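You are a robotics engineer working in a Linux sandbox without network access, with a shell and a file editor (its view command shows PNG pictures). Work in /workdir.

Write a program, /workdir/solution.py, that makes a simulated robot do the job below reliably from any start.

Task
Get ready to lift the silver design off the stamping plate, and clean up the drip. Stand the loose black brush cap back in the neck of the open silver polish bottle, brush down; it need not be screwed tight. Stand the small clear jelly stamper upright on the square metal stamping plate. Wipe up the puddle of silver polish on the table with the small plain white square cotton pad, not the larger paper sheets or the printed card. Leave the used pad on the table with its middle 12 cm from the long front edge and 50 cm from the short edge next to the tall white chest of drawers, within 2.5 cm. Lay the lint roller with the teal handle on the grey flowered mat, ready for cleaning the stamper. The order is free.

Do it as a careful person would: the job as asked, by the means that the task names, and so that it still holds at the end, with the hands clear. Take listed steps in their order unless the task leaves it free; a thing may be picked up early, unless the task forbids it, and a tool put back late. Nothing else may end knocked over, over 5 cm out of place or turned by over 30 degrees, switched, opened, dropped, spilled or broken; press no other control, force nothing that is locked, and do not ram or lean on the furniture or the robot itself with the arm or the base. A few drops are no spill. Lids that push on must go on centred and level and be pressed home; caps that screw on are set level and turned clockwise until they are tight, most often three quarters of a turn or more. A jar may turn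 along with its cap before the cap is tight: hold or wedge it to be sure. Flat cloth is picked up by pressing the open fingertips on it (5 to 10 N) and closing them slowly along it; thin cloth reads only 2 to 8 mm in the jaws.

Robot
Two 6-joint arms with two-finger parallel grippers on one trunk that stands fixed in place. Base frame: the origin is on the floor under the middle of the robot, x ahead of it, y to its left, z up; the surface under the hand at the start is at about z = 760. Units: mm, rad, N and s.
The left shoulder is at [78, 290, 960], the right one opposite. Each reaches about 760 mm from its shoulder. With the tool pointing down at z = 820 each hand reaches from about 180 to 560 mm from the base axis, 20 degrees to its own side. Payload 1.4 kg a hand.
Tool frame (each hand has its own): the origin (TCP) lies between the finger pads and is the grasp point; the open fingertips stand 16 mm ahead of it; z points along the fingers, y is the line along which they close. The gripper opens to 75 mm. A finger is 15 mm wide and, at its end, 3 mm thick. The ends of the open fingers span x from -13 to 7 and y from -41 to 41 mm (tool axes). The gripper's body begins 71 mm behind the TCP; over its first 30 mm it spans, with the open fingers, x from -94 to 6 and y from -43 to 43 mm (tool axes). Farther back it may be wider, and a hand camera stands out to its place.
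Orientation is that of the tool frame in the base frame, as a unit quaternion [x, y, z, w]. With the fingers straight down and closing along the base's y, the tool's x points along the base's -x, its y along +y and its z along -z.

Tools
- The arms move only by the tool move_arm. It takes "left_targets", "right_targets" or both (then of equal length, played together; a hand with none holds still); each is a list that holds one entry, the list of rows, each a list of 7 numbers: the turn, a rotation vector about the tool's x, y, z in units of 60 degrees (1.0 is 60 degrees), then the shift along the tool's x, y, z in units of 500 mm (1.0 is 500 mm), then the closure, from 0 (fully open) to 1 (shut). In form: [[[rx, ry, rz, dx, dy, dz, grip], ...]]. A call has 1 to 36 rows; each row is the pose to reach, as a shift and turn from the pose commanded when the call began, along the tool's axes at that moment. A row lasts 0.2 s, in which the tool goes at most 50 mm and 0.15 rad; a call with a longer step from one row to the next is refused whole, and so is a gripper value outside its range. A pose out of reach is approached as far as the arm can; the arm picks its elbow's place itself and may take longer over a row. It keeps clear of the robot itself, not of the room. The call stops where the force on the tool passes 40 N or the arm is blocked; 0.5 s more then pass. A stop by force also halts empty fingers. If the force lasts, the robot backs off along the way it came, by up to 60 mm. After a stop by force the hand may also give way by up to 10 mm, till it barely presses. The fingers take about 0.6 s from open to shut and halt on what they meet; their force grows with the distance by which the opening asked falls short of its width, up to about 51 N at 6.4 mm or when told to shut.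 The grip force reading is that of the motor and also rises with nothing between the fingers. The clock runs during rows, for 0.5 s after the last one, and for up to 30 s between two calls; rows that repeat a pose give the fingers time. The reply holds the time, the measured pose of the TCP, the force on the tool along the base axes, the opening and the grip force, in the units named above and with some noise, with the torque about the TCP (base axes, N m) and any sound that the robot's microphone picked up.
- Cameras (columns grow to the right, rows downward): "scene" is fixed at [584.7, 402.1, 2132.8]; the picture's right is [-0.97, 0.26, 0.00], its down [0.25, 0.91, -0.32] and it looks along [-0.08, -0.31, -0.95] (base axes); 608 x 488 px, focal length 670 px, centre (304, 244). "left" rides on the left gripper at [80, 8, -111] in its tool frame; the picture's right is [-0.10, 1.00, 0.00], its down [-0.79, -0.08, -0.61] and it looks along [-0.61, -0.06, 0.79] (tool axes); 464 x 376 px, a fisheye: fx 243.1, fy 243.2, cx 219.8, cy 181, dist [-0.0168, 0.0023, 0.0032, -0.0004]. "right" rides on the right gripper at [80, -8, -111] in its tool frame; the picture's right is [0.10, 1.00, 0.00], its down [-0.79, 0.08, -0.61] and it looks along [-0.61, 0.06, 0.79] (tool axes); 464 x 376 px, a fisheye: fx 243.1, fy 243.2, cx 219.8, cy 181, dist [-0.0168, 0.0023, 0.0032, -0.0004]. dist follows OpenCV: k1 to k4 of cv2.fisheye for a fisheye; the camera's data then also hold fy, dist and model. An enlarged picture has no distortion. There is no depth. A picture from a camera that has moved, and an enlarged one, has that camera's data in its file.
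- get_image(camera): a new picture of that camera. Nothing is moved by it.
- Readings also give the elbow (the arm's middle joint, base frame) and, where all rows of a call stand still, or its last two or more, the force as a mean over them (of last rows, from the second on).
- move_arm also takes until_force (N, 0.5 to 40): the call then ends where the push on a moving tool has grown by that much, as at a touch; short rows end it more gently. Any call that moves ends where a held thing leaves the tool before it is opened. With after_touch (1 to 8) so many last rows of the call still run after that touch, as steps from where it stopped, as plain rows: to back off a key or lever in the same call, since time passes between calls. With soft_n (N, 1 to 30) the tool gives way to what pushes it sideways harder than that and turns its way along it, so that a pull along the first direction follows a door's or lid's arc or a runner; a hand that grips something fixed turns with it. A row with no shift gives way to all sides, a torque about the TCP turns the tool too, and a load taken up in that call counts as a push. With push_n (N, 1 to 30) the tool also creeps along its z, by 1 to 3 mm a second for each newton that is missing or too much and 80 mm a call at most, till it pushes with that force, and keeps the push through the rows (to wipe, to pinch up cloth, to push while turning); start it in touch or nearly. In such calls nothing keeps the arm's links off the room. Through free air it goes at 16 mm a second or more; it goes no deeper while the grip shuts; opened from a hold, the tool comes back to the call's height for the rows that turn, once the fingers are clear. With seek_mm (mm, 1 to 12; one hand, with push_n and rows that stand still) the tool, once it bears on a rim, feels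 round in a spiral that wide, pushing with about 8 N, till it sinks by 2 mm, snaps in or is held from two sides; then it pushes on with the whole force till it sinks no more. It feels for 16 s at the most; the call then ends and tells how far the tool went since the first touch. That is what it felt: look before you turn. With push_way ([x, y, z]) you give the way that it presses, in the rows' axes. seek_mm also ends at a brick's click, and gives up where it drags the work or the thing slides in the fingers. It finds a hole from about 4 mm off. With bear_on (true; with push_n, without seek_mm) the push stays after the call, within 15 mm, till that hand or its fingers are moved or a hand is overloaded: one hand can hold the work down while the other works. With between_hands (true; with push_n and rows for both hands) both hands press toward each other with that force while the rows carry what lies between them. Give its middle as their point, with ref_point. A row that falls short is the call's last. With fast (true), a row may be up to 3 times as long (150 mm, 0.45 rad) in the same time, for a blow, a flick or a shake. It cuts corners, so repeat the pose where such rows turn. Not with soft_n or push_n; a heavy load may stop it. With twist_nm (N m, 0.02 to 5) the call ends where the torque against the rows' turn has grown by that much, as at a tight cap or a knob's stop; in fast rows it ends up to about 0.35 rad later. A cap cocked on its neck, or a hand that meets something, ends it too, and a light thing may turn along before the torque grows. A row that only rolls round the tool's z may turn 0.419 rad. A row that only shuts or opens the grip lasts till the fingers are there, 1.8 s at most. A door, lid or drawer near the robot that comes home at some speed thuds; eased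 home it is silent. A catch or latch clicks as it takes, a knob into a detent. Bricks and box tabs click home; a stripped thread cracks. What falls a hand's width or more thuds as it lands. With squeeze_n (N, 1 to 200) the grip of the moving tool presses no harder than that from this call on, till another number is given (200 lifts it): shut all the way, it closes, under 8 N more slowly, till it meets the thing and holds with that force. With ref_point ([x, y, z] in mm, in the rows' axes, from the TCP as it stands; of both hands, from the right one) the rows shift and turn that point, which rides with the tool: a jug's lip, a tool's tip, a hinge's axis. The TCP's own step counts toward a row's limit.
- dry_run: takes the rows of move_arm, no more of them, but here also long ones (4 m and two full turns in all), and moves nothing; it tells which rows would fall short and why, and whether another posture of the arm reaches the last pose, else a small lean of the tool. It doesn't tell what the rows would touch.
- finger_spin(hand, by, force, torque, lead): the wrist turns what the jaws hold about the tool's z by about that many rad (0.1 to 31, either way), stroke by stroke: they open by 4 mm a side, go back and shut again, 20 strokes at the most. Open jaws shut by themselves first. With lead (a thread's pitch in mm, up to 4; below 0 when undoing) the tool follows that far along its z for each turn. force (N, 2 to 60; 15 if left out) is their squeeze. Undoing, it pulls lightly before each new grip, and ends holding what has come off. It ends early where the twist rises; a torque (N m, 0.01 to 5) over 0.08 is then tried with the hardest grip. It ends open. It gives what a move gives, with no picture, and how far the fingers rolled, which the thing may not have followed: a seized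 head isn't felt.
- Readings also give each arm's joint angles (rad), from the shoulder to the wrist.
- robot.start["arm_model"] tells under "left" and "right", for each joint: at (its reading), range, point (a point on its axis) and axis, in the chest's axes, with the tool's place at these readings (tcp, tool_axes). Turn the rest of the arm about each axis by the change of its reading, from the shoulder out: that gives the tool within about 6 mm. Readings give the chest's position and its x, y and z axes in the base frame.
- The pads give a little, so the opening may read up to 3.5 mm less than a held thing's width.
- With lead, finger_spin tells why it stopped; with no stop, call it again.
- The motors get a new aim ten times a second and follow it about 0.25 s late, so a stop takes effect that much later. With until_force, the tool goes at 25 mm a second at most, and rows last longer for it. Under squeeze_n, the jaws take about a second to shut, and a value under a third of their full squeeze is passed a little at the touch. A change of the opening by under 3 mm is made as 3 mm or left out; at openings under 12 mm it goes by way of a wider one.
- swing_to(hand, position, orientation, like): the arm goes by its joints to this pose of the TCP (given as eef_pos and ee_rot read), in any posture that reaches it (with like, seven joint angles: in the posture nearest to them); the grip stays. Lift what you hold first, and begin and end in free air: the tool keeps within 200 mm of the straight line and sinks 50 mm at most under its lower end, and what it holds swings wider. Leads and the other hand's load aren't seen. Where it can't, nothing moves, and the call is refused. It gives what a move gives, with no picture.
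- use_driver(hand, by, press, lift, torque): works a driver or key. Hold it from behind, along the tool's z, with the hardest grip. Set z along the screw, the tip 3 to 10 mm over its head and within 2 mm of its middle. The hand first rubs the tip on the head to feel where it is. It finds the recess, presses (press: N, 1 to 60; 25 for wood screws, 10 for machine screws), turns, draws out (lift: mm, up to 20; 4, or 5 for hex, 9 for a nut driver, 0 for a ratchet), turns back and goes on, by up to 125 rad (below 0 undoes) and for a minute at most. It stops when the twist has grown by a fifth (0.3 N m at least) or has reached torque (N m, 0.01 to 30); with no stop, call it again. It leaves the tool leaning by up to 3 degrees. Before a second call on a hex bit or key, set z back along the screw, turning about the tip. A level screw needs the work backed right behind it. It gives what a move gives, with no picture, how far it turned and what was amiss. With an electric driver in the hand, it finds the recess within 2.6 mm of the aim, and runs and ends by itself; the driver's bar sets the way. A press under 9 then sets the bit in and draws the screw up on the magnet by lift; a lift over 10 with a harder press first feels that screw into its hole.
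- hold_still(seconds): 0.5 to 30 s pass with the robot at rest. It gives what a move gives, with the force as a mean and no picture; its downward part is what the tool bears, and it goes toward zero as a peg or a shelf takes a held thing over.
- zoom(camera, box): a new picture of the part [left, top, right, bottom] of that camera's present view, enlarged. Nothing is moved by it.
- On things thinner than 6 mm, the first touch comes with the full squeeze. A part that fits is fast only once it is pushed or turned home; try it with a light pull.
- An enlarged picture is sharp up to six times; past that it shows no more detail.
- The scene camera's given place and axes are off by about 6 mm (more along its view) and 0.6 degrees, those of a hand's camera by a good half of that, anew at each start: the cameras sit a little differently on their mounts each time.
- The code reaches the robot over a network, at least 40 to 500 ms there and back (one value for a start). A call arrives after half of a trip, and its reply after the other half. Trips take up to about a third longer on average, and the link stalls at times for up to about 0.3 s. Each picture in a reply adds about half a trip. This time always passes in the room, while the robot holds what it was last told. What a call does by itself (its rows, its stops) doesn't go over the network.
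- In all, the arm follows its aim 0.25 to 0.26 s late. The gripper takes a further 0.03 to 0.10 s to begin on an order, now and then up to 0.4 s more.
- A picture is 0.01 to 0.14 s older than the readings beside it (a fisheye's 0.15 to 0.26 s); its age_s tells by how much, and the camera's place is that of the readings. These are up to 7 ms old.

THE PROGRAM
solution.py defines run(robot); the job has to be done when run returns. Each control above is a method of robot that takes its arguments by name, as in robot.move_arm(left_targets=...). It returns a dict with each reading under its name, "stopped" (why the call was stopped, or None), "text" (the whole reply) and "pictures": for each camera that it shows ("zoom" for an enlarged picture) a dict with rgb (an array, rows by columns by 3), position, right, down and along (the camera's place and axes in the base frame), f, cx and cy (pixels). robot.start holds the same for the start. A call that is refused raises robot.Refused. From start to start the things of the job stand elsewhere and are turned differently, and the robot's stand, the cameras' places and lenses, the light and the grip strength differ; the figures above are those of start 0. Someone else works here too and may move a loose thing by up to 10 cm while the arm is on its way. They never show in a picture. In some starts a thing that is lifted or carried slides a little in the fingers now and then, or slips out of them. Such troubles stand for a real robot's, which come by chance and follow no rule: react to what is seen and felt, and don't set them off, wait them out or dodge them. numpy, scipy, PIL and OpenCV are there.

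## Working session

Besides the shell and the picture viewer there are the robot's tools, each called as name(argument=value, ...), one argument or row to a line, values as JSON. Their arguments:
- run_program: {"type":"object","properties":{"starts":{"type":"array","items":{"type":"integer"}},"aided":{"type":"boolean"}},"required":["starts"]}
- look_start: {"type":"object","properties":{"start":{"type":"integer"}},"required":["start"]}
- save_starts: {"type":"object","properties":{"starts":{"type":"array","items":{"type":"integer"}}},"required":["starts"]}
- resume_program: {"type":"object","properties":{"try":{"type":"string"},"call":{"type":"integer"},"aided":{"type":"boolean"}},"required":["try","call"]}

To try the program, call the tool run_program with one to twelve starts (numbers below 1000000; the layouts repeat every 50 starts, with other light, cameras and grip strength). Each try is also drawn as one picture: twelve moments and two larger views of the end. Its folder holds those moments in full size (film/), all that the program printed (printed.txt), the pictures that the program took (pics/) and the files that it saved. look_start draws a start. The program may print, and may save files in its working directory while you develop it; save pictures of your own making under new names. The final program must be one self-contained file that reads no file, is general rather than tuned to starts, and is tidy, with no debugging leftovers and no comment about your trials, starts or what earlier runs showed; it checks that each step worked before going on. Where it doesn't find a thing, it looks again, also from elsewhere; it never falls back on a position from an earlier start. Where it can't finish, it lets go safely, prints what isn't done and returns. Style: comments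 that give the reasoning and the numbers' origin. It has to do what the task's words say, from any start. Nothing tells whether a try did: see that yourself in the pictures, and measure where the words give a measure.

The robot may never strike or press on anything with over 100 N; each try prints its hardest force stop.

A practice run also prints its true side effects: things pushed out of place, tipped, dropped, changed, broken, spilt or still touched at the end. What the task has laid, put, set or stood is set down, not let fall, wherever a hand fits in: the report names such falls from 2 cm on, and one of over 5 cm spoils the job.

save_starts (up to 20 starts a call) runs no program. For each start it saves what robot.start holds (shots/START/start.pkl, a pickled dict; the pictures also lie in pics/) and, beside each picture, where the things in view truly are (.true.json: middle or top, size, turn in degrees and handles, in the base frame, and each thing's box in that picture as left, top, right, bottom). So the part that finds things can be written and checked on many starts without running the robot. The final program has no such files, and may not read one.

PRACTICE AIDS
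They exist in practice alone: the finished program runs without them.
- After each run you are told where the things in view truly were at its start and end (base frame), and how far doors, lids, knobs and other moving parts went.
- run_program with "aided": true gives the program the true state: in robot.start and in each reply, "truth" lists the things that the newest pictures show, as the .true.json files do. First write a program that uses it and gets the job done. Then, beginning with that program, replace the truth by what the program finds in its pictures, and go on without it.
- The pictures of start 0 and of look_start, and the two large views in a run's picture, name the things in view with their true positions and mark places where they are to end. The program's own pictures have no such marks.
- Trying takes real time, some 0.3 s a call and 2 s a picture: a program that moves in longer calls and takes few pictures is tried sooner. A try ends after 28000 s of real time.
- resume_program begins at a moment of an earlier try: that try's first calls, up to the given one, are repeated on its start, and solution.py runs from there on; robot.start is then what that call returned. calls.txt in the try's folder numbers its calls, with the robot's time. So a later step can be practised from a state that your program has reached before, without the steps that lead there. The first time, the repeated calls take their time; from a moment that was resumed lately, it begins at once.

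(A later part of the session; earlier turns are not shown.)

View /workdir/v/a.png

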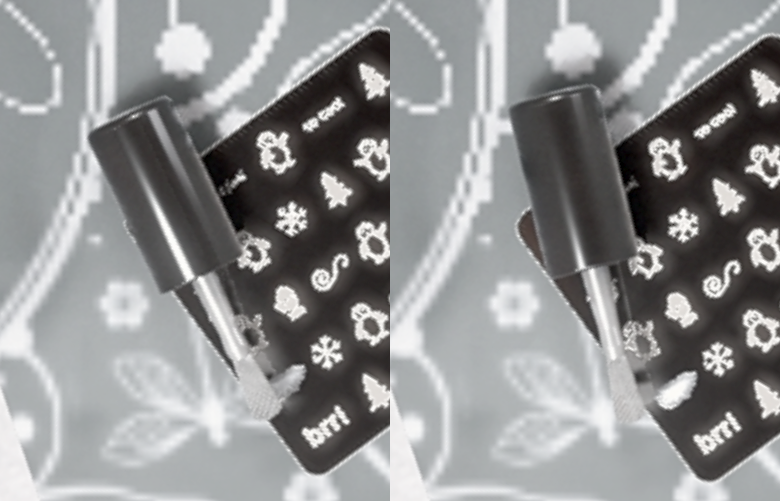

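```bash
cd /workdir; wc -l src/*.py; cat src/a_core.py src/b_outline.py src/c_arm.py
```

```text
  304 src/a_core.py
  125 src/b_outline.py
  270 src/c_arm.py
   98 src/d_plan.py
  190 src/e_things.py
  135 src/f_survey.py
  325 src/g_errand.py
  285 src/h_job.py
 1732 total
import contextlib
import copy

import cv2
import numpy as np
from scipy import ndimage
from scipy.optimize import least_squares
from scipy.spatial.transform import Rotation

# All lengths are mm, in the base frame. The things' sizes were measured in enlarged pictures.
TABLE_Z = 760.0
MAT_Z = 761.0
MAT_HALF = np.array([142.5, 210.0])
UP = np.array([0.0, 0.0, 1.0])


class Trouble(Exception):
    """A step did not work out; the caller may look again and retry."""


# ---------------------------------------------------------------- geometry

def turn(axis, angle):
    return Rotation.from_rotvec(np.multiply.outer(angle, np.eye(3)[axis])).as_matrix()


def heading(angle):
    return np.stack([np.cos(angle), np.sin(angle), np.zeros_like(angle)], -1)


def unit(v):
    return v / np.linalg.norm(v, axis=-1, keepdims=True)


def rotvec(R):
    return Rotation.from_matrix(R).as_rotvec()


def spin(v):
    return Rotation.from_rotvec(v).as_matrix()


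def at_height(p, z):
    return np.array([p[0], p[1], z], float)


def combinations(*values):
    return [a.ravel() for a in np.meshgrid(*values, indexing="ij")]


def leaning(azimuth, lean):
    """Tool axes with the fingers leaning from straight down toward an azimuth, closing level."""
    return turn(2, azimuth) @ turn(1, np.pi - lean)


def grid(centre, half, step, yaw=0.0):
    """Points of a level rectangle; rows run along its own x, columns along its y."""
    x, y = (np.arange(-h, h + step / 2, step) for h in half)
    R = turn(2, yaw)
    return centre + x[:, None, None] * R[:, 0] + y[None, :, None] * R[:, 1]


def corners(centre, half, yaw=0.0):
    signs = np.array([[1, 1], [1, -1], [-1, -1], [-1, 1]])
    return centre + (signs * half) @ turn(2, yaw)[:, :2].T


def grey(rgb):
    return cv2.cvtColor(rgb, cv2.COLOR_RGB2GRAY).astype(np.float32)


def peak(values):
    """Place of the largest value along the last axis, refined by a parabola, and that value."""
    k = np.clip(values.argmax(-1), 1, values.shape[-1] - 2)[..., None]
    a, b, c = (np.take_along_axis(values, k + i, -1)[..., 0] for i in (-1, 0, 1))
    return k[..., 0] + np.clip((c - a) / np.maximum(2 * (2 * b - a - c), 1e-9), -1, 1), b


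# ---------------------------------------------------------------- cameras

class View:
    """A picture and the camera that took it."""

    def __init__(self, picture):
        self.rgb = picture["rgb"]
        self.C = np.array(picture["position"], float)
        u, _, vt = np.linalg.svd(np.stack([picture[k] for k in ("right", "down", "along")], 1))
        self.R = u @ vt
        self.f = np.array([picture["f"], picture.get("fy", picture["f"])])
        self.centre = np.array([picture["cx"], picture["cy"]]) - 0.5  # arrays index pixel middles
        self.dist = picture["dist"] if picture.get("model") == "fisheye" else None
        self.size = np.array(self.rgb.shape[1::-1])

    def placed(self, C, R):
        other = copy.copy(self)
        other.C, other.R = C, R
        return other

    def nudged(self, v):
        return self.placed(self.C + v[3:6], self.R @ spin(v[:3]))

    def _stretch(self, angle):
        return np.polyval([*self.dist[::-1], 1.0], angle * angle)

    def pixels(self, points):
        d = (np.asarray(points, float) - self.C) @ self.R
        if self.dist is None:
            return d[..., :2] / np.maximum(d[..., 2:], 1e-3) * self.f + self.centre
        r = np.hypot(d[..., :1], d[..., 1:2]) + 1e-9
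        angle = np.arctan2(r, d[..., 2:])
        return d[..., :2] / r * angle * self._stretch(angle) * self.f + self.centre

    def rays(self, pixels):
        n = (np.asarray(pixels, float) - self.centre) / self.f
        if self.dist is None:
            return unit(np.concatenate([n, np.ones_like(n[..., :1])], -1)) @ self.R.T
        angle = r = np.linalg.norm(n, axis=-1, keepdims=True) + 1e-9
        for _ in range(3):
            angle = r / self._stretch(angle)
        return np.concatenate([n / r * np.sin(angle), np.cos(angle)], -1) @ self.R.T

    def hit(self, pixels, z):
        d = self.rays(pixels)
        return self.C + d * (z - self.C[2]) / np.minimum(d[..., 2:], -1e-3)

    def inset(self, points):
        """How many pixels inside the picture's frame the points fall."""
        uv = self.pixels(points)
        return np.minimum(uv, self.size - 1 - uv).min(-1)

    def sample(self, points, image=None):
        uv = self.pixels(points).astype(np.float32)
        return cv2.remap(self.rgb if image is None else image, uv, None, cv2.INTER_LINEAR,
                         borderMode=cv2.BORDER_REPLICATE)


def mosaic(views, points):
    """Colours of a 2-D array of points, blended from overlapping views; black where unseen."""
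    total = np.zeros(points.shape, np.float32)
    weight = np.zeros(points.shape[:2] + (1,), np.float32)
    for view in views:
        w = np.clip(view.inset(points), 0, 30)[..., None]
        if w.any():
            total += view.sample(points) * w
            weight += w
    return total / np.maximum(weight, 1e-6)


class SceneCamera:
    """The fixed camera. Its given place is only approximate, until the mat has refined it."""

    def __init__(self, robot):
        self.robot = robot
        self.view = View(robot.start["pictures"]["scene"])

    def picture(self):
        picture = self.robot.get_image(camera="scene")["pictures"]["scene"]
        return View(picture).placed(self.view.C, self.view.R)

    def cover(self, outline, step):
        """Enlarged pictures that together show a convex outline at about step mm a pixel."""
        view = self.view
        uv = view.pixels(outline)
        depth = (outline.mean(0) - view.C) @ view.R[:, 2]
        size = view.size * np.clip(step * view.f[0] / depth, 1 / 6, 1)
        low = np.clip(uv.min(0), 0, view.size - size)
        high = np.clip(uv.max(0) - size, low, view.size - size)
        counts = np.ceil((high - low) / (0.95 * size)).astype(int) + 1
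        views = []
        for u, v in zip(*combinations(*(np.linspace(*a) for a in zip(low, high, counts)))):
            box = np.float32([u, v] + size * np.array([[0, 0], [1, 0], [1, 1], [0, 1]]))
            if cv2.intersectConvexConvex(box, np.float32(uv))[0] > 1:
                reply = self.robot.zoom(camera="scene", box=box[[0, 2]].ravel().tolist())
                views.append(View(reply["pictures"]["zoom"]).placed(view.C, view.R))
        return views


class Mat:
    """The flowered mat: a sharp top view of it is the map by which the hands find their place."""

    STEP = 0.4

    def __init__(self, scene):
        self.scene, self._rays = scene, {}
        self.refresh(trust=1.0)

    def outline(self, margin=0.0):
        return corners(self.centre, MAT_HALF + margin, self.yaw)

    def local(self, points):
        return ((points - self.centre) @ turn(2, self.yaw))[..., :2]

    def refresh(self, trust=1e4):
        """Finds the mat and maps it. Only the first time may that move the scene camera's place."""
        self._find_roughly()
        self._fit_edges(self.scene.cover(self.outline(30), self.STEP), trust)
        self.points = grid(self.centre, MAT_HALF + 25, self.STEP, self.yaw)
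        self.rgb = mosaic(self.views, self.points)
        self.grey = grey(self.rgb)
        seen = ndimage.minimum_filter(self.grey, 9) > 0
        self._soft = cv2.GaussianBlur(self.grey, (0, 0), 1.2) * seen

    def _find_roughly(self):
        """The rectangle of the mat's size that is darker inside than outside on all four sides."""
        view, step, best = self.scene.picture(), 4.0, (0.0,)
        nx, ny = np.round(MAT_HALF / step).astype(int)
        for yaw in np.radians(np.arange(-30, 31, 1.5)):
            points = grid(np.array([620.0, 0.0, MAT_Z]), (360, 520), step, yaw)
            shade = np.log(grey(view.sample(points)) + 5)
            score = 0.0
            for axis, half, length in ((0, nx, ny), (1, ny, nx)):
                rise = np.roll(shade, -2, axis) - np.roll(shade, 2, axis)
                for side in (1, -1):
                    edge = ndimage.uniform_filter1d(np.clip(side * rise, -0.4, 0.4), 2 * length, 1 - axis)
                    score = score + np.roll(edge, -side * half, axis) / 4
            k = np.unravel_index(score.argmax(), score.shape)
            best = max(best, (score[k], yaw, points[k]), key=lambda b: b[0])
        if best[0] < 0.12:
            raise Trouble("the mat is not in sight")
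        _, self.yaw, self.centre = best

    def _fit_edges(self, views, trust):
        """Four straight edges of known length fix the camera's height and lean over the table."""
        given, centre, yaw = self.scene.view, self.centre, self.yaw
        v = np.zeros(9)

        def errors(v, edges):
            camera, R = given.nudged(v), turn(2, yaw + v[8])
            off = [((camera.hit(uv, MAT_Z) - centre - [v[6], v[7], 0]) @ R)[:, axis] - place
                   for axis, place, uv in edges]
            return np.concatenate(off + [trust * v[:3] / 0.06, trust * v[3:6] / 50])

        for reach in (12, 3, 1.5):
            edges, camera = [], given.nudged(v)
            self.views = [view.placed(camera.C, camera.R) for view in views]
            for axis, side in ((0, 1), (0, -1), (1, 1), (1, -1)):
                along = np.arange(20 - MAT_HALF[1 - axis], MAT_HALF[1 - axis] - 20, 3.0)
                out = side * turn(2, self.yaw)[:, axis]
                line = self.centre + MAT_HALF[axis] * out + along[:, None] * turn(2, self.yaw)[:, 1 - axis]
                shade = grey(mosaic(self.views, line[:, None] + np.arange(-reach, reach, 0.2)[:, None] * out))
                k, rise = peak(ndimage.gaussian_filter1d(shade, 2, axis=1, order=1))
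                good = (rise > 2) & (shade.min(1) > 0)
                found = line + (0.2 * k - reach)[:, None] * out
                edges.append((axis, side * MAT_HALF[axis], camera.pixels(found[good])))
            fit = least_squares(errors, v, args=(edges,), loss="cauchy", f_scale=reach / 10,
                                x_scale=[0.001] * 3 + [1] * 5 + [0.001])
            v = fit.x
            self.centre, self.yaw = centre + [v[6], v[7], 0], yaw + v[8]
        if (np.abs(fit.fun) < 0.3).sum() < 150:
            raise Trouble("the mat's edges are not clear")
        self.scene.view = camera = given.nudged(v)
        self.views = [view.placed(camera.C, camera.R) for view in views]

    def _expected(self, view):
        """The map as a camera would see it, and where it is known."""
        key = (*view.f, *view.centre)
        if key not in self._rays:
            u, v = ((np.arange(2 * n) + 0.5) / 2 - 0.5 for n in view.size)
            self._rays[key] = (view.rays(np.stack(np.meshgrid(u, v), -1)) @ view.R).astype(np.float32)
        d = self._rays[key] @ (view.R.T @ turn(2, self.yaw)).astype(np.float32)
        start = self.local(view.C) - self.local(self.points[0, 0])
        place = (start + d[..., :2] * ((MAT_Z - view.C[2]) / np.minimum(d[..., 2:], -1e-3))) / self.STEP
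        image = cv2.remap(self._soft, place[..., ::-1].astype(np.float32), None, cv2.INTER_LINEAR)
        image, known = (cv2.resize(a, tuple(view.size), interpolation=cv2.INTER_AREA)
                        for a in (image, np.float32(image > 0)))
        return image, known > 0.99

    def _matches(self, view, shade, reach, half):
        """Map points and the pixels at which the patches round them are really seen."""
        expected, known = self._expected(view)
        known = ndimage.minimum_filter(known, 2 * half + 1, mode="constant")
        padded = cv2.copyMakeBorder(shade, *[reach] * 4, cv2.BORDER_REPLICATE)
        pairs = []
        for y, x in np.argwhere(known[::half, ::half]) * half:
            patch = expected[y - half:y + half + 1, x - half:x + half + 1]
            if patch.std() < 8:
                continue
            window = padded[y - half:y + half + 1 + 2 * reach, x - half:x + half + 1 + 2 * reach]
            fit = cv2.matchTemplate(window, patch, cv2.TM_CCOEFF_NORMED)
            _, best, _, (i, j) = cv2.minMaxLoc(fit)
            if best > 0.65 and 0 < min(i, j) and max(i, j) < 2 * reach:
                pairs.append((x, y, x + peak(fit[j])[0] - reach, y + peak(fit[:, i])[0] - reach))
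        pairs = np.array(pairs, float).reshape(-1, 4)
        return view.hit(pairs[:, :2], MAT_Z), pairs[:, 2:]

    def locate(self, view, reach):
        """A hand camera's true place, searched within reach pixels; None if the match is poor."""
        shade, v = grey(view.rgb), np.zeros(6)

        def errors(v, points, seen):
            return np.concatenate([(view.nudged(v).pixels(points) - seen).ravel(), v[:3] * 2, v[3:] / 30])

        for reach, half in ((reach, 14), (6, 10), (3, 8), (3, 8), (3, 8)):
            found, before = self._matches(view.nudged(v), shade, reach, half), v
            if len(found[0]) < 12:
                return None
            for scale in (reach / 3, reach / 10):
                fit = least_squares(errors, v, args=found, loss="cauchy", f_scale=scale,
                                    x_scale=[0.005] * 3 + [1] * 3)
                v = fit.x
            if reach == 3 and np.abs(v - before)[3:].max() < 0.3:
                break
        good = np.linalg.norm(fit.fun[:-6].reshape(-1, 2), axis=1) < 0.6
        return view.nudged(v) if good.sum() >= 45 and good.mean() > 0.6 else None


# ---------------------------------------------------------------- outlines

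class Edges:
    """The edges of a view, faint and strong alike, against which outlines are scored."""

    def __init__(self, view, blur):
        self.view = view
        shade = cv2.GaussianBlur(np.log(view.rgb.astype(np.float32) + 12), (0, 0), blur)
        gy, gx = np.gradient(shade * blur, axis=(0, 1))
        field = np.dstack([(gx * gx - gy * gy).mean(2), (2 * gx * gy).mean(2)])  # doubled angles
        energy = cv2.GaussianBlur((gx * gx + gy * gy).mean(2), (0, 0), 2 * blur)
        self.seen = seen = ndimage.minimum_filter(view.rgb.max(2), int(6 * blur)) > 0
        grain = 4 * np.percentile(energy[seen], 15) if seen.any() else 1.0
        self.field = field * (seen / (2 * energy + grain + 1e-4))[..., None].astype(np.float32)

    def along(self, line):
        """For lines (..., points, 3): about 1 where a piece follows an edge, -1 across one."""
        uv = self.view.pixels(line).astype(np.float32)
        t = unit(uv[..., 1:, :] - uv[..., :-1, :] + np.float32(1e-6))
        middle = (uv[..., 1:, :] + uv[..., :-1, :]) / 2
        field = lookup(self.field, middle)
        return (t[..., 1] ** 2 - t[..., 0] ** 2) * field[..., 0] - 2 * t[..., 0] * t[..., 1] * field[..., 1]

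    def score(self, lines):
        return np.concatenate([self.along(line) for line in lines], -1).mean(-1)


def lookup(image, uv):
    """Values of an image at any number of places; zero outside of it."""
< truncated lines 346-407 >
...    coarse, rim = shade[::skip, ::skip], int(margin / 4) + 1
        ground = ndimage.percentile_filter(coarse[rim:-rim, rim:-rim], 30, 31)  # of the 12 cm around
        self.relief = shade - cv2.resize(np.pad(ground, rim, "edge"), tuple(self.view.size))

    def blurred(self, image, mm):
        return cv2.GaussianBlur(np.float32(image), (0, 0), mm / self.step)

    def distance_to(self, mask):
        """A function that gives the level distance of points from a mask; large outside the plan."""
        nearness = np.maximum(100 - self.step * cv2.distanceTransform(np.uint8(~mask), cv2.DIST_L2, 5), 0)
        return lambda points: 100 - lookup(nearness, (points[..., 1::-1] - self.points[0, 0, 1::-1]) / self.step)

    def overhead(self, image, z):
        """An image of this plan, moved so that what is z high appears straight over its place."""
        zoom = self.zoom(z)
        warp = np.column_stack([zoom * np.eye(2), (1 - zoom) * self.view.centre])
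        return cv2.warpAffine(image, warp, tuple(self.view.size), flags=cv2.INTER_LINEAR | cv2.WARP_INVERSE_MAP)

    def zoom(self, z):
        return (self.view.C[2] - self.z) / (self.view.C[2] - z)

    def scan(self, lines):
        """Scores at every place for an outline that is given round the origin, at about one height."""
        z = np.concatenate(lines)[:, 2].mean()
        ends = [polyline(line[:, 1::-1], 8) * self.zoom(z) / self.step for line in lines]
        t = unit(np.concatenate([np.diff(e, axis=0) for e in ends]) + 1e-9)
        uv = np.round(np.concatenate([(e[1:] + e[:-1]) / 2 for e in ends])).astype(int)
        half, total = np.abs(uv).max(), 0
        for channel, weight in enumerate((t[:, 1] ** 2 - t[:, 0] ** 2, -2 * t[:, 0] * t[:, 1])):
            kernel = np.zeros((2 * half + 1,) * 2, np.float32)
            np.add.at(kernel, (uv[:, 1] + half, uv[:, 0] + half), weight / len(uv))
            total = total + cv2.filter2D(self.field[..., channel], -1, kernel, borderType=cv2.BORDER_CONSTANT)
        return self.overhead(total, z)


# ---------------------------------------------------------------- arms

# Joint ranges and link lengths as robot.start["arm_model"] gives them (its third joint is fixed).
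LOW = np.array([-2.583, -1.536, 0.035, -1.536, 0.035, -2.059])
HIGH = np.array([3.019, 2.059, 3.054, 1.536, 3.107, 2.059])
UPPER_ARM, FOREARM, FOREARM_BEND = 264.0, np.hypot(60, 245), np.arctan2(60, 245)
WRIST_TO_TCP = np.array([44.0, 0.0, 166.3])
OPEN = 75.0
# A finger's outline as its camera sees it, in tool axes, with y counted from the pad.
FINGER = np.array([(-29, 0, -14), (-20.5, 0, 0), (-8, 0, 15.5), (6.5, 0, 15.5), (6.5, 1.9, 15.8), (6.5, 2.3, 15.2),
                   (6.5, 4.3, 4), (6.5, 6.4, -8), (6.5, 7.8, -16)])


class Arm:
    """One arm. Poses given to it and by it are true ones, as the hand camera sees them on the mat.

    The readings differ from the truth mostly by a fixed offset of each joint. These offsets are
    fitted to all sightings so far; what is left of the last sighting is applied near to it.
    """

    # Expected sizes of: joint offsets, the shoulder's place, the links' sag.
    PRIOR = np.array([0.04] * 6 + [8.0] * 3 + [0.015] * 2)

    def __init__(self, robot, side):
        self.robot, self.side = robot, side
        self.sign = 1.0 if side == "right" else -1.0
        self.shoulder = np.array([60.0, -300.0 * self.sign, 960.0])
        self.reply = robot.start
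        self.anchor()
        self.closure = 0.0
        self.mat = None
        self.errors = np.zeros(len(self.PRIOR))
        self.sightings = []
        self.rest = None
        self.lens = View(robot.start["pictures"][side])
        p, R = self.reading()
        self.mount = R.T @ (self.lens.C - p), R.T @ self.lens.R

    # -- readings and kinematics

    def reading(self):
        return (np.array(self.reply[self.side + "_eef_pos"], float),
                Rotation.from_quat(self.reply[self.side + "_ee_rot"]).as_matrix())

    def joints(self):
        return np.delete(self.reply[self.side + "_joint angles"], 2)

    def width(self):
        return self.reply[self.side + "_width"]

    def links(self, q):
        """Shoulder, elbow, both wrist points, and the tool's place and axes, for joint angles."""
        R = turn(2, self.sign * q[..., 0])
        points = [self.shoulder + R @ [20.0, 0, 0]]
        for joint, link in ((1, [0, 0, UPPER_ARM]), (2, [-60.0, 0, 245]), (3, [0, 0, 74.0])):
            R = R @ turn(1, q[..., joint])
            points.append(points[-1] + R @ link)
        R = R @ turn(0, self.sign * (q[..., 4] - np.pi / 2)) @ turn(2, self.sign * q[..., 5])
        return (*points, points[-1] + R @ WRIST_TO_TCP, R)

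    def forward(self, q):
        return self.links(q)[4:]

    def inverse(self, p, R):
        """Joint angles (elbow up) for tool poses, and by how much the arm could stretch farther."""
        x, z = R[..., 0], R[..., 2]
        wrist = p - R @ WRIST_TO_TCP - self.shoulder
        azimuth = np.arctan2(wrist[..., 1], wrist[..., 0])
        out, side = heading(azimuth), heading(azimuth + np.pi / 2)
        pitch = np.arctan2((z * out).sum(-1), z[..., 2]) % (2 * np.pi)
        r = (wrist * out).sum(-1) - 20 - 74 * np.sin(pitch)
        h = wrist[..., 2] - 74 * np.cos(pitch)
        span = np.hypot(r, h)
        bend = np.arccos(np.clip((span ** 2 - UPPER_ARM ** 2 - FOREARM ** 2) / (2 * UPPER_ARM * FOREARM), -1, 1))
        lift = np.arctan2(r, h) - np.arctan2(FOREARM * np.sin(bend), UPPER_ARM + FOREARM * np.cos(bend))
        x0 = np.cos(pitch)[..., None] * out - np.sin(pitch)[..., None] * UP
        roll = np.arctan2((x * np.cross(z, x0)).sum(-1), (x * x0).sum(-1))
        yaw = -np.arcsin(np.clip((z * side).sum(-1), -1, 1))
        elbow = bend + FOREARM_BEND
        q = [self.sign * azimuth, lift, elbow, pitch - lift - elbow, np.pi / 2 + self.sign * yaw, self.sign * roll]
        return np.stack(q, -1), UPPER_ARM + FOREARM - span

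    def _offsets(self, q, errors):
        sag = np.zeros_like(q)
        forearm = np.sin(q[..., 1] + q[..., 2] - FOREARM_BEND)
        sag[..., 1] = errors[9] * (np.sin(q[..., 1]) + forearm / 2)
        sag[..., 2] = errors[10] * forearm
        return errors[:6] + sag

    def _modelled(self, q, errors):
        p, R = self.forward(q + self._offsets(q, errors))
        return p + errors[6:9], R

    def _leftover(self, q):
        if self.rest is None:
            return np.zeros(6)
        near, rest = self.rest
        return np.exp(-np.sum((q - near) ** 2, -1) / 0.25)[..., None] * rest

    def true_pose(self, q):
        p, R = self._modelled(q, self.errors)
        rest = self._leftover(q)
        return p + rest[..., :3], spin(rest[..., 3:]) @ R

    def pose(self):
        return self.true_pose(self.joints())

    def solve(self, p, R):
        """The joint readings at which the tool truly has a pose, and the reach to spare."""
        p = p - self.errors[6:9]
        q, _ = self.inverse(p, R)
        rest = self._leftover(q - self._offsets(q, self.errors))
        q, spare = self.inverse(p - rest[..., :3], spin(-rest[..., 3:]) @ R)
        q = q - self._offsets(q, self.errors)
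        bend = q[..., 2] - FOREARM_BEND  # the controller, too, must take the elbow for bent
        return q, np.minimum(spare, (UPPER_ARM + FOREARM) * bend * np.abs(bend) / 8)

    # -- the hand camera

    def _camera(self, p, R):
        return p + R @ self.mount[0], R @ self.mount[1]

    def find_fingers(self):
        """Corrects the camera's place on the hand by the outlines of the open fingers."""
        p, R = self.pose()
        view = self.enlarged(p + np.array([[6, 39, 15], [6, -39, 15]]) @ R.T, 14).placed(*self.mount)
        finger = polyline(FINGER, 4) + [0, self.width() / 2, 0]
        offset = np.zeros(3)
        for blur, reach, step, halvings in ((3, 12, 1, 0), (1.2, 1, 0.25, 1)):
            edges = Edges(view, blur)
            offset, score = search(lambda v: edges.score([v[:, None] + finger * [1, s, 1] for s in (1, -1)]),
                                   offset, [reach] * 3, [step] * 3, halvings)
        if score > 0.55:
            self.mount = self.mount[0] - offset, self.mount[1]
        return score > 0.55

    def camera(self):
        return self.lens.placed(*self._camera(*self.pose()))

    def picture(self):
        picture = self.robot.get_image(camera=self.side)["pictures"][self.side]
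        return View(picture).placed(*self._camera(*self.pose()))

    def enlarged(self, points, margin=8):
        """An enlarged picture of the part of the view that holds the points."""
        camera = self.camera()
        uv = camera.pixels(points)
        half = max((np.ptp(uv, axis=0) / 2).max() + margin, 40)
        middle = (uv.min(0) + uv.max(0)) / 2
        box = np.concatenate([np.maximum(middle - half, 0), np.minimum(middle + half, camera.size)])
        if (box[2:] - box[:2]).min() < 20:
            raise Trouble("the place to look at is out of the hand camera's view")
        view = View(self.robot.zoom(camera=self.side, box=box.tolist())["pictures"]["zoom"])
        return view.placed(camera.C, camera.R)

    def locate(self):
        """Finds the hand's true pose over the mat. Returns the picture, or None if it did not."""
        self.reply = self.robot.hold_still(seconds=0.5)
        picture = self.picture()
        view = self.mat.locate(picture, 12) if self.sightings else None
        view = view or self.mat.locate(picture, 36)  # 6 degrees and 20 mm at the worst
        if view is None:
            return None
        q = self.joints()
        self.sightings = [s for s in self.sightings if np.abs(s[0] - q).max() > 0.04] + [(q, view.C, view.R)]
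        qs, Cs, Rs = map(np.array, zip(*self.sightings))

        def misses(errors):  # the joints' play is about 1.5 mm and 0.3 degrees
            C, R = self._camera(*self._modelled(qs, errors))
            turns = rotvec(R @ Rs.transpose(0, 2, 1))
            return np.concatenate([(C - Cs).ravel() / 1.5, turns.ravel() / 0.005, errors / self.PRIOR])

        self.errors = least_squares(misses, self.errors, x_scale=self.PRIOR, loss="soft_l1", f_scale=2).x
        R = view.R @ self.mount[1].T
        p_model, R_model = self._modelled(q, self.errors)
        self.rest = q, np.concatenate([view.C - R @ self.mount[0] - p_model, rotvec(R @ R_model.T)])
        return view

    # -- motion

    def anchor(self):
        """Counts the aim, which the readings do not tell, from where the arm now rests."""
        self.aim = self.forward(self.joints())

    def play(self, poses, opening=None, **options):
        """Sends poses (as the readings count them), a row each."""
        if opening is not None:
            self.closure = float(np.clip(1 - opening / OPEN, 0, 1))
        for first in range(0, len(poses), 36):
            p0, R0 = self.aim
            part = poses[first:first + 36]
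            rows = [[*(rotvec(R0.T @ R) / (np.pi / 3)), *(R0.T @ (p - p0) / 500), self.closure] for p, R in part]
            self.reply = self.robot.move_arm(**{self.side + "_targets": [np.array(rows).tolist()]}, **options)
            self.aim = part[-1]
            if self.reply["stopped"] or "out of reach" in self.reply["text"]:
                self.anchor()
                raise Trouble(f"the {self.side} arm was stopped: {self.reply['stopped'] or 'out of reach'}")

    @staticmethod
    def feasible(stations):
        return np.clip(stations, np.maximum(LOW + 0.005, [-9, -9, FOREARM_BEND + 0.08, -9, -9, -9]), HIGH - 0.005)

    def rows(self, stations, step):
        """Poses along straight lines in joint space, from the present aim through the stations."""
        poses, q0 = [], self.inverse(*self.aim)[0]
        for q1 in stations:
            p, R = self.forward(np.linspace(q0, q1, 21))
            longest = max(np.linalg.norm(np.diff(p, axis=0), axis=1).max() / step,
                          np.linalg.norm(rotvec(R[1:] @ R[:-1].transpose(0, 2, 1)), axis=1).max() / 0.13)
            count = max(1, int(np.ceil(20 * longest)))
            poses += zip(*self.forward(np.linspace(q0, q1, count + 1)[1:]))
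            q0 = q1
        return poses

    def swing(self, stations, step=40, opening=None):
        """A move through free air that ends with a dying wiggle.

        The wiggle frees the joints of their friction's lag (up to 10 mm), so that the arm rests
        where it is aimed.
        """
        stations, wiggle = self.feasible(stations), np.array([1, 1, -1, 1.5, 1.5, 1.5]) * 0.014
        ending = [np.clip(stations[-1] + a * wiggle, LOW, HIGH) for a in (1, -0.8, 0.6, -0.4, 0.2, 0)]
        self.play(self.rows(stations, step) + [self.forward(q) for q in ending], opening)
        self.anchor()

    def glide(self, stops, step=2.5, R=None, **options):
        """Goes through true places near by, at step mm a row, and turns to R if that is far off.

        The aim keeps the lead that it has on the tool, so the joints' friction costs nothing as long
        as they keep their direction. A turn reverses some of them, and spoils the place by 2 mm.
        """
        p, axes = self.pose()
        turning = rotvec((axes if R is None else R) @ axes.T)
        turning *= np.linalg.norm(turning) > 0.035
        path = np.vstack([p, stops])
        lengths = np.linalg.norm(np.diff(path, axis=0, prepend=path[:1]), axis=1).cumsum()
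        parts = np.linspace(0, 1, int(max(lengths[-1] / step, np.linalg.norm(turning) / 0.03)) + 2)
        points = np.stack([np.interp(parts * lengths[-1], lengths, c) for c in path.T], 1)
        q, _ = self.solve(points, spin(parts[:, None] * turning) @ axes)
        self.play(list(zip(*self.forward(self.feasible(self.inverse(*self.aim)[0] + q[1:] - q[0])))), **options)

    def settle(self, p, R, within=3.0, tries=4):
        """Comes down to a pose, and corrects by sight till it is within so many mm (twice that in height)."""
        for _ in range(tries):
            self.glide(p, R=R)
            self.locate()
            miss = np.linalg.norm((self.pose()[0] - p) / [1, 1, 2])
            if miss < within:
                return
        if miss > 5:
            raise Trouble(f"the {self.side} hand does not get to where it is sent")

    def rise(self, height):
        """The aim goes 8 mm farther than the tool is to, for the play of the joints as they reverse."""
        p = self.pose()[0]
        self.glide([raised(self, p, h) + 8 * UP for h in (10, height)], 6)

    def jaws(self, opening, **options):
        self.play([self.aim] * 3, opening, **options)
        return self.width()

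    def aside(self, x, y, azimuth):
        """Joint angles for a place high over the arm's own side of the table, fingers down."""
        return self.inverse(np.array([x, -y * self.sign, 1005.0]), leaning(-azimuth * self.sign, 0.0))[0]

    def park(self):
        """Goes where the arm hides nothing from the scene camera."""
        self.swing([self.aside(300, 400, 0.5), self.aside(130, 490, 1.22)])
```

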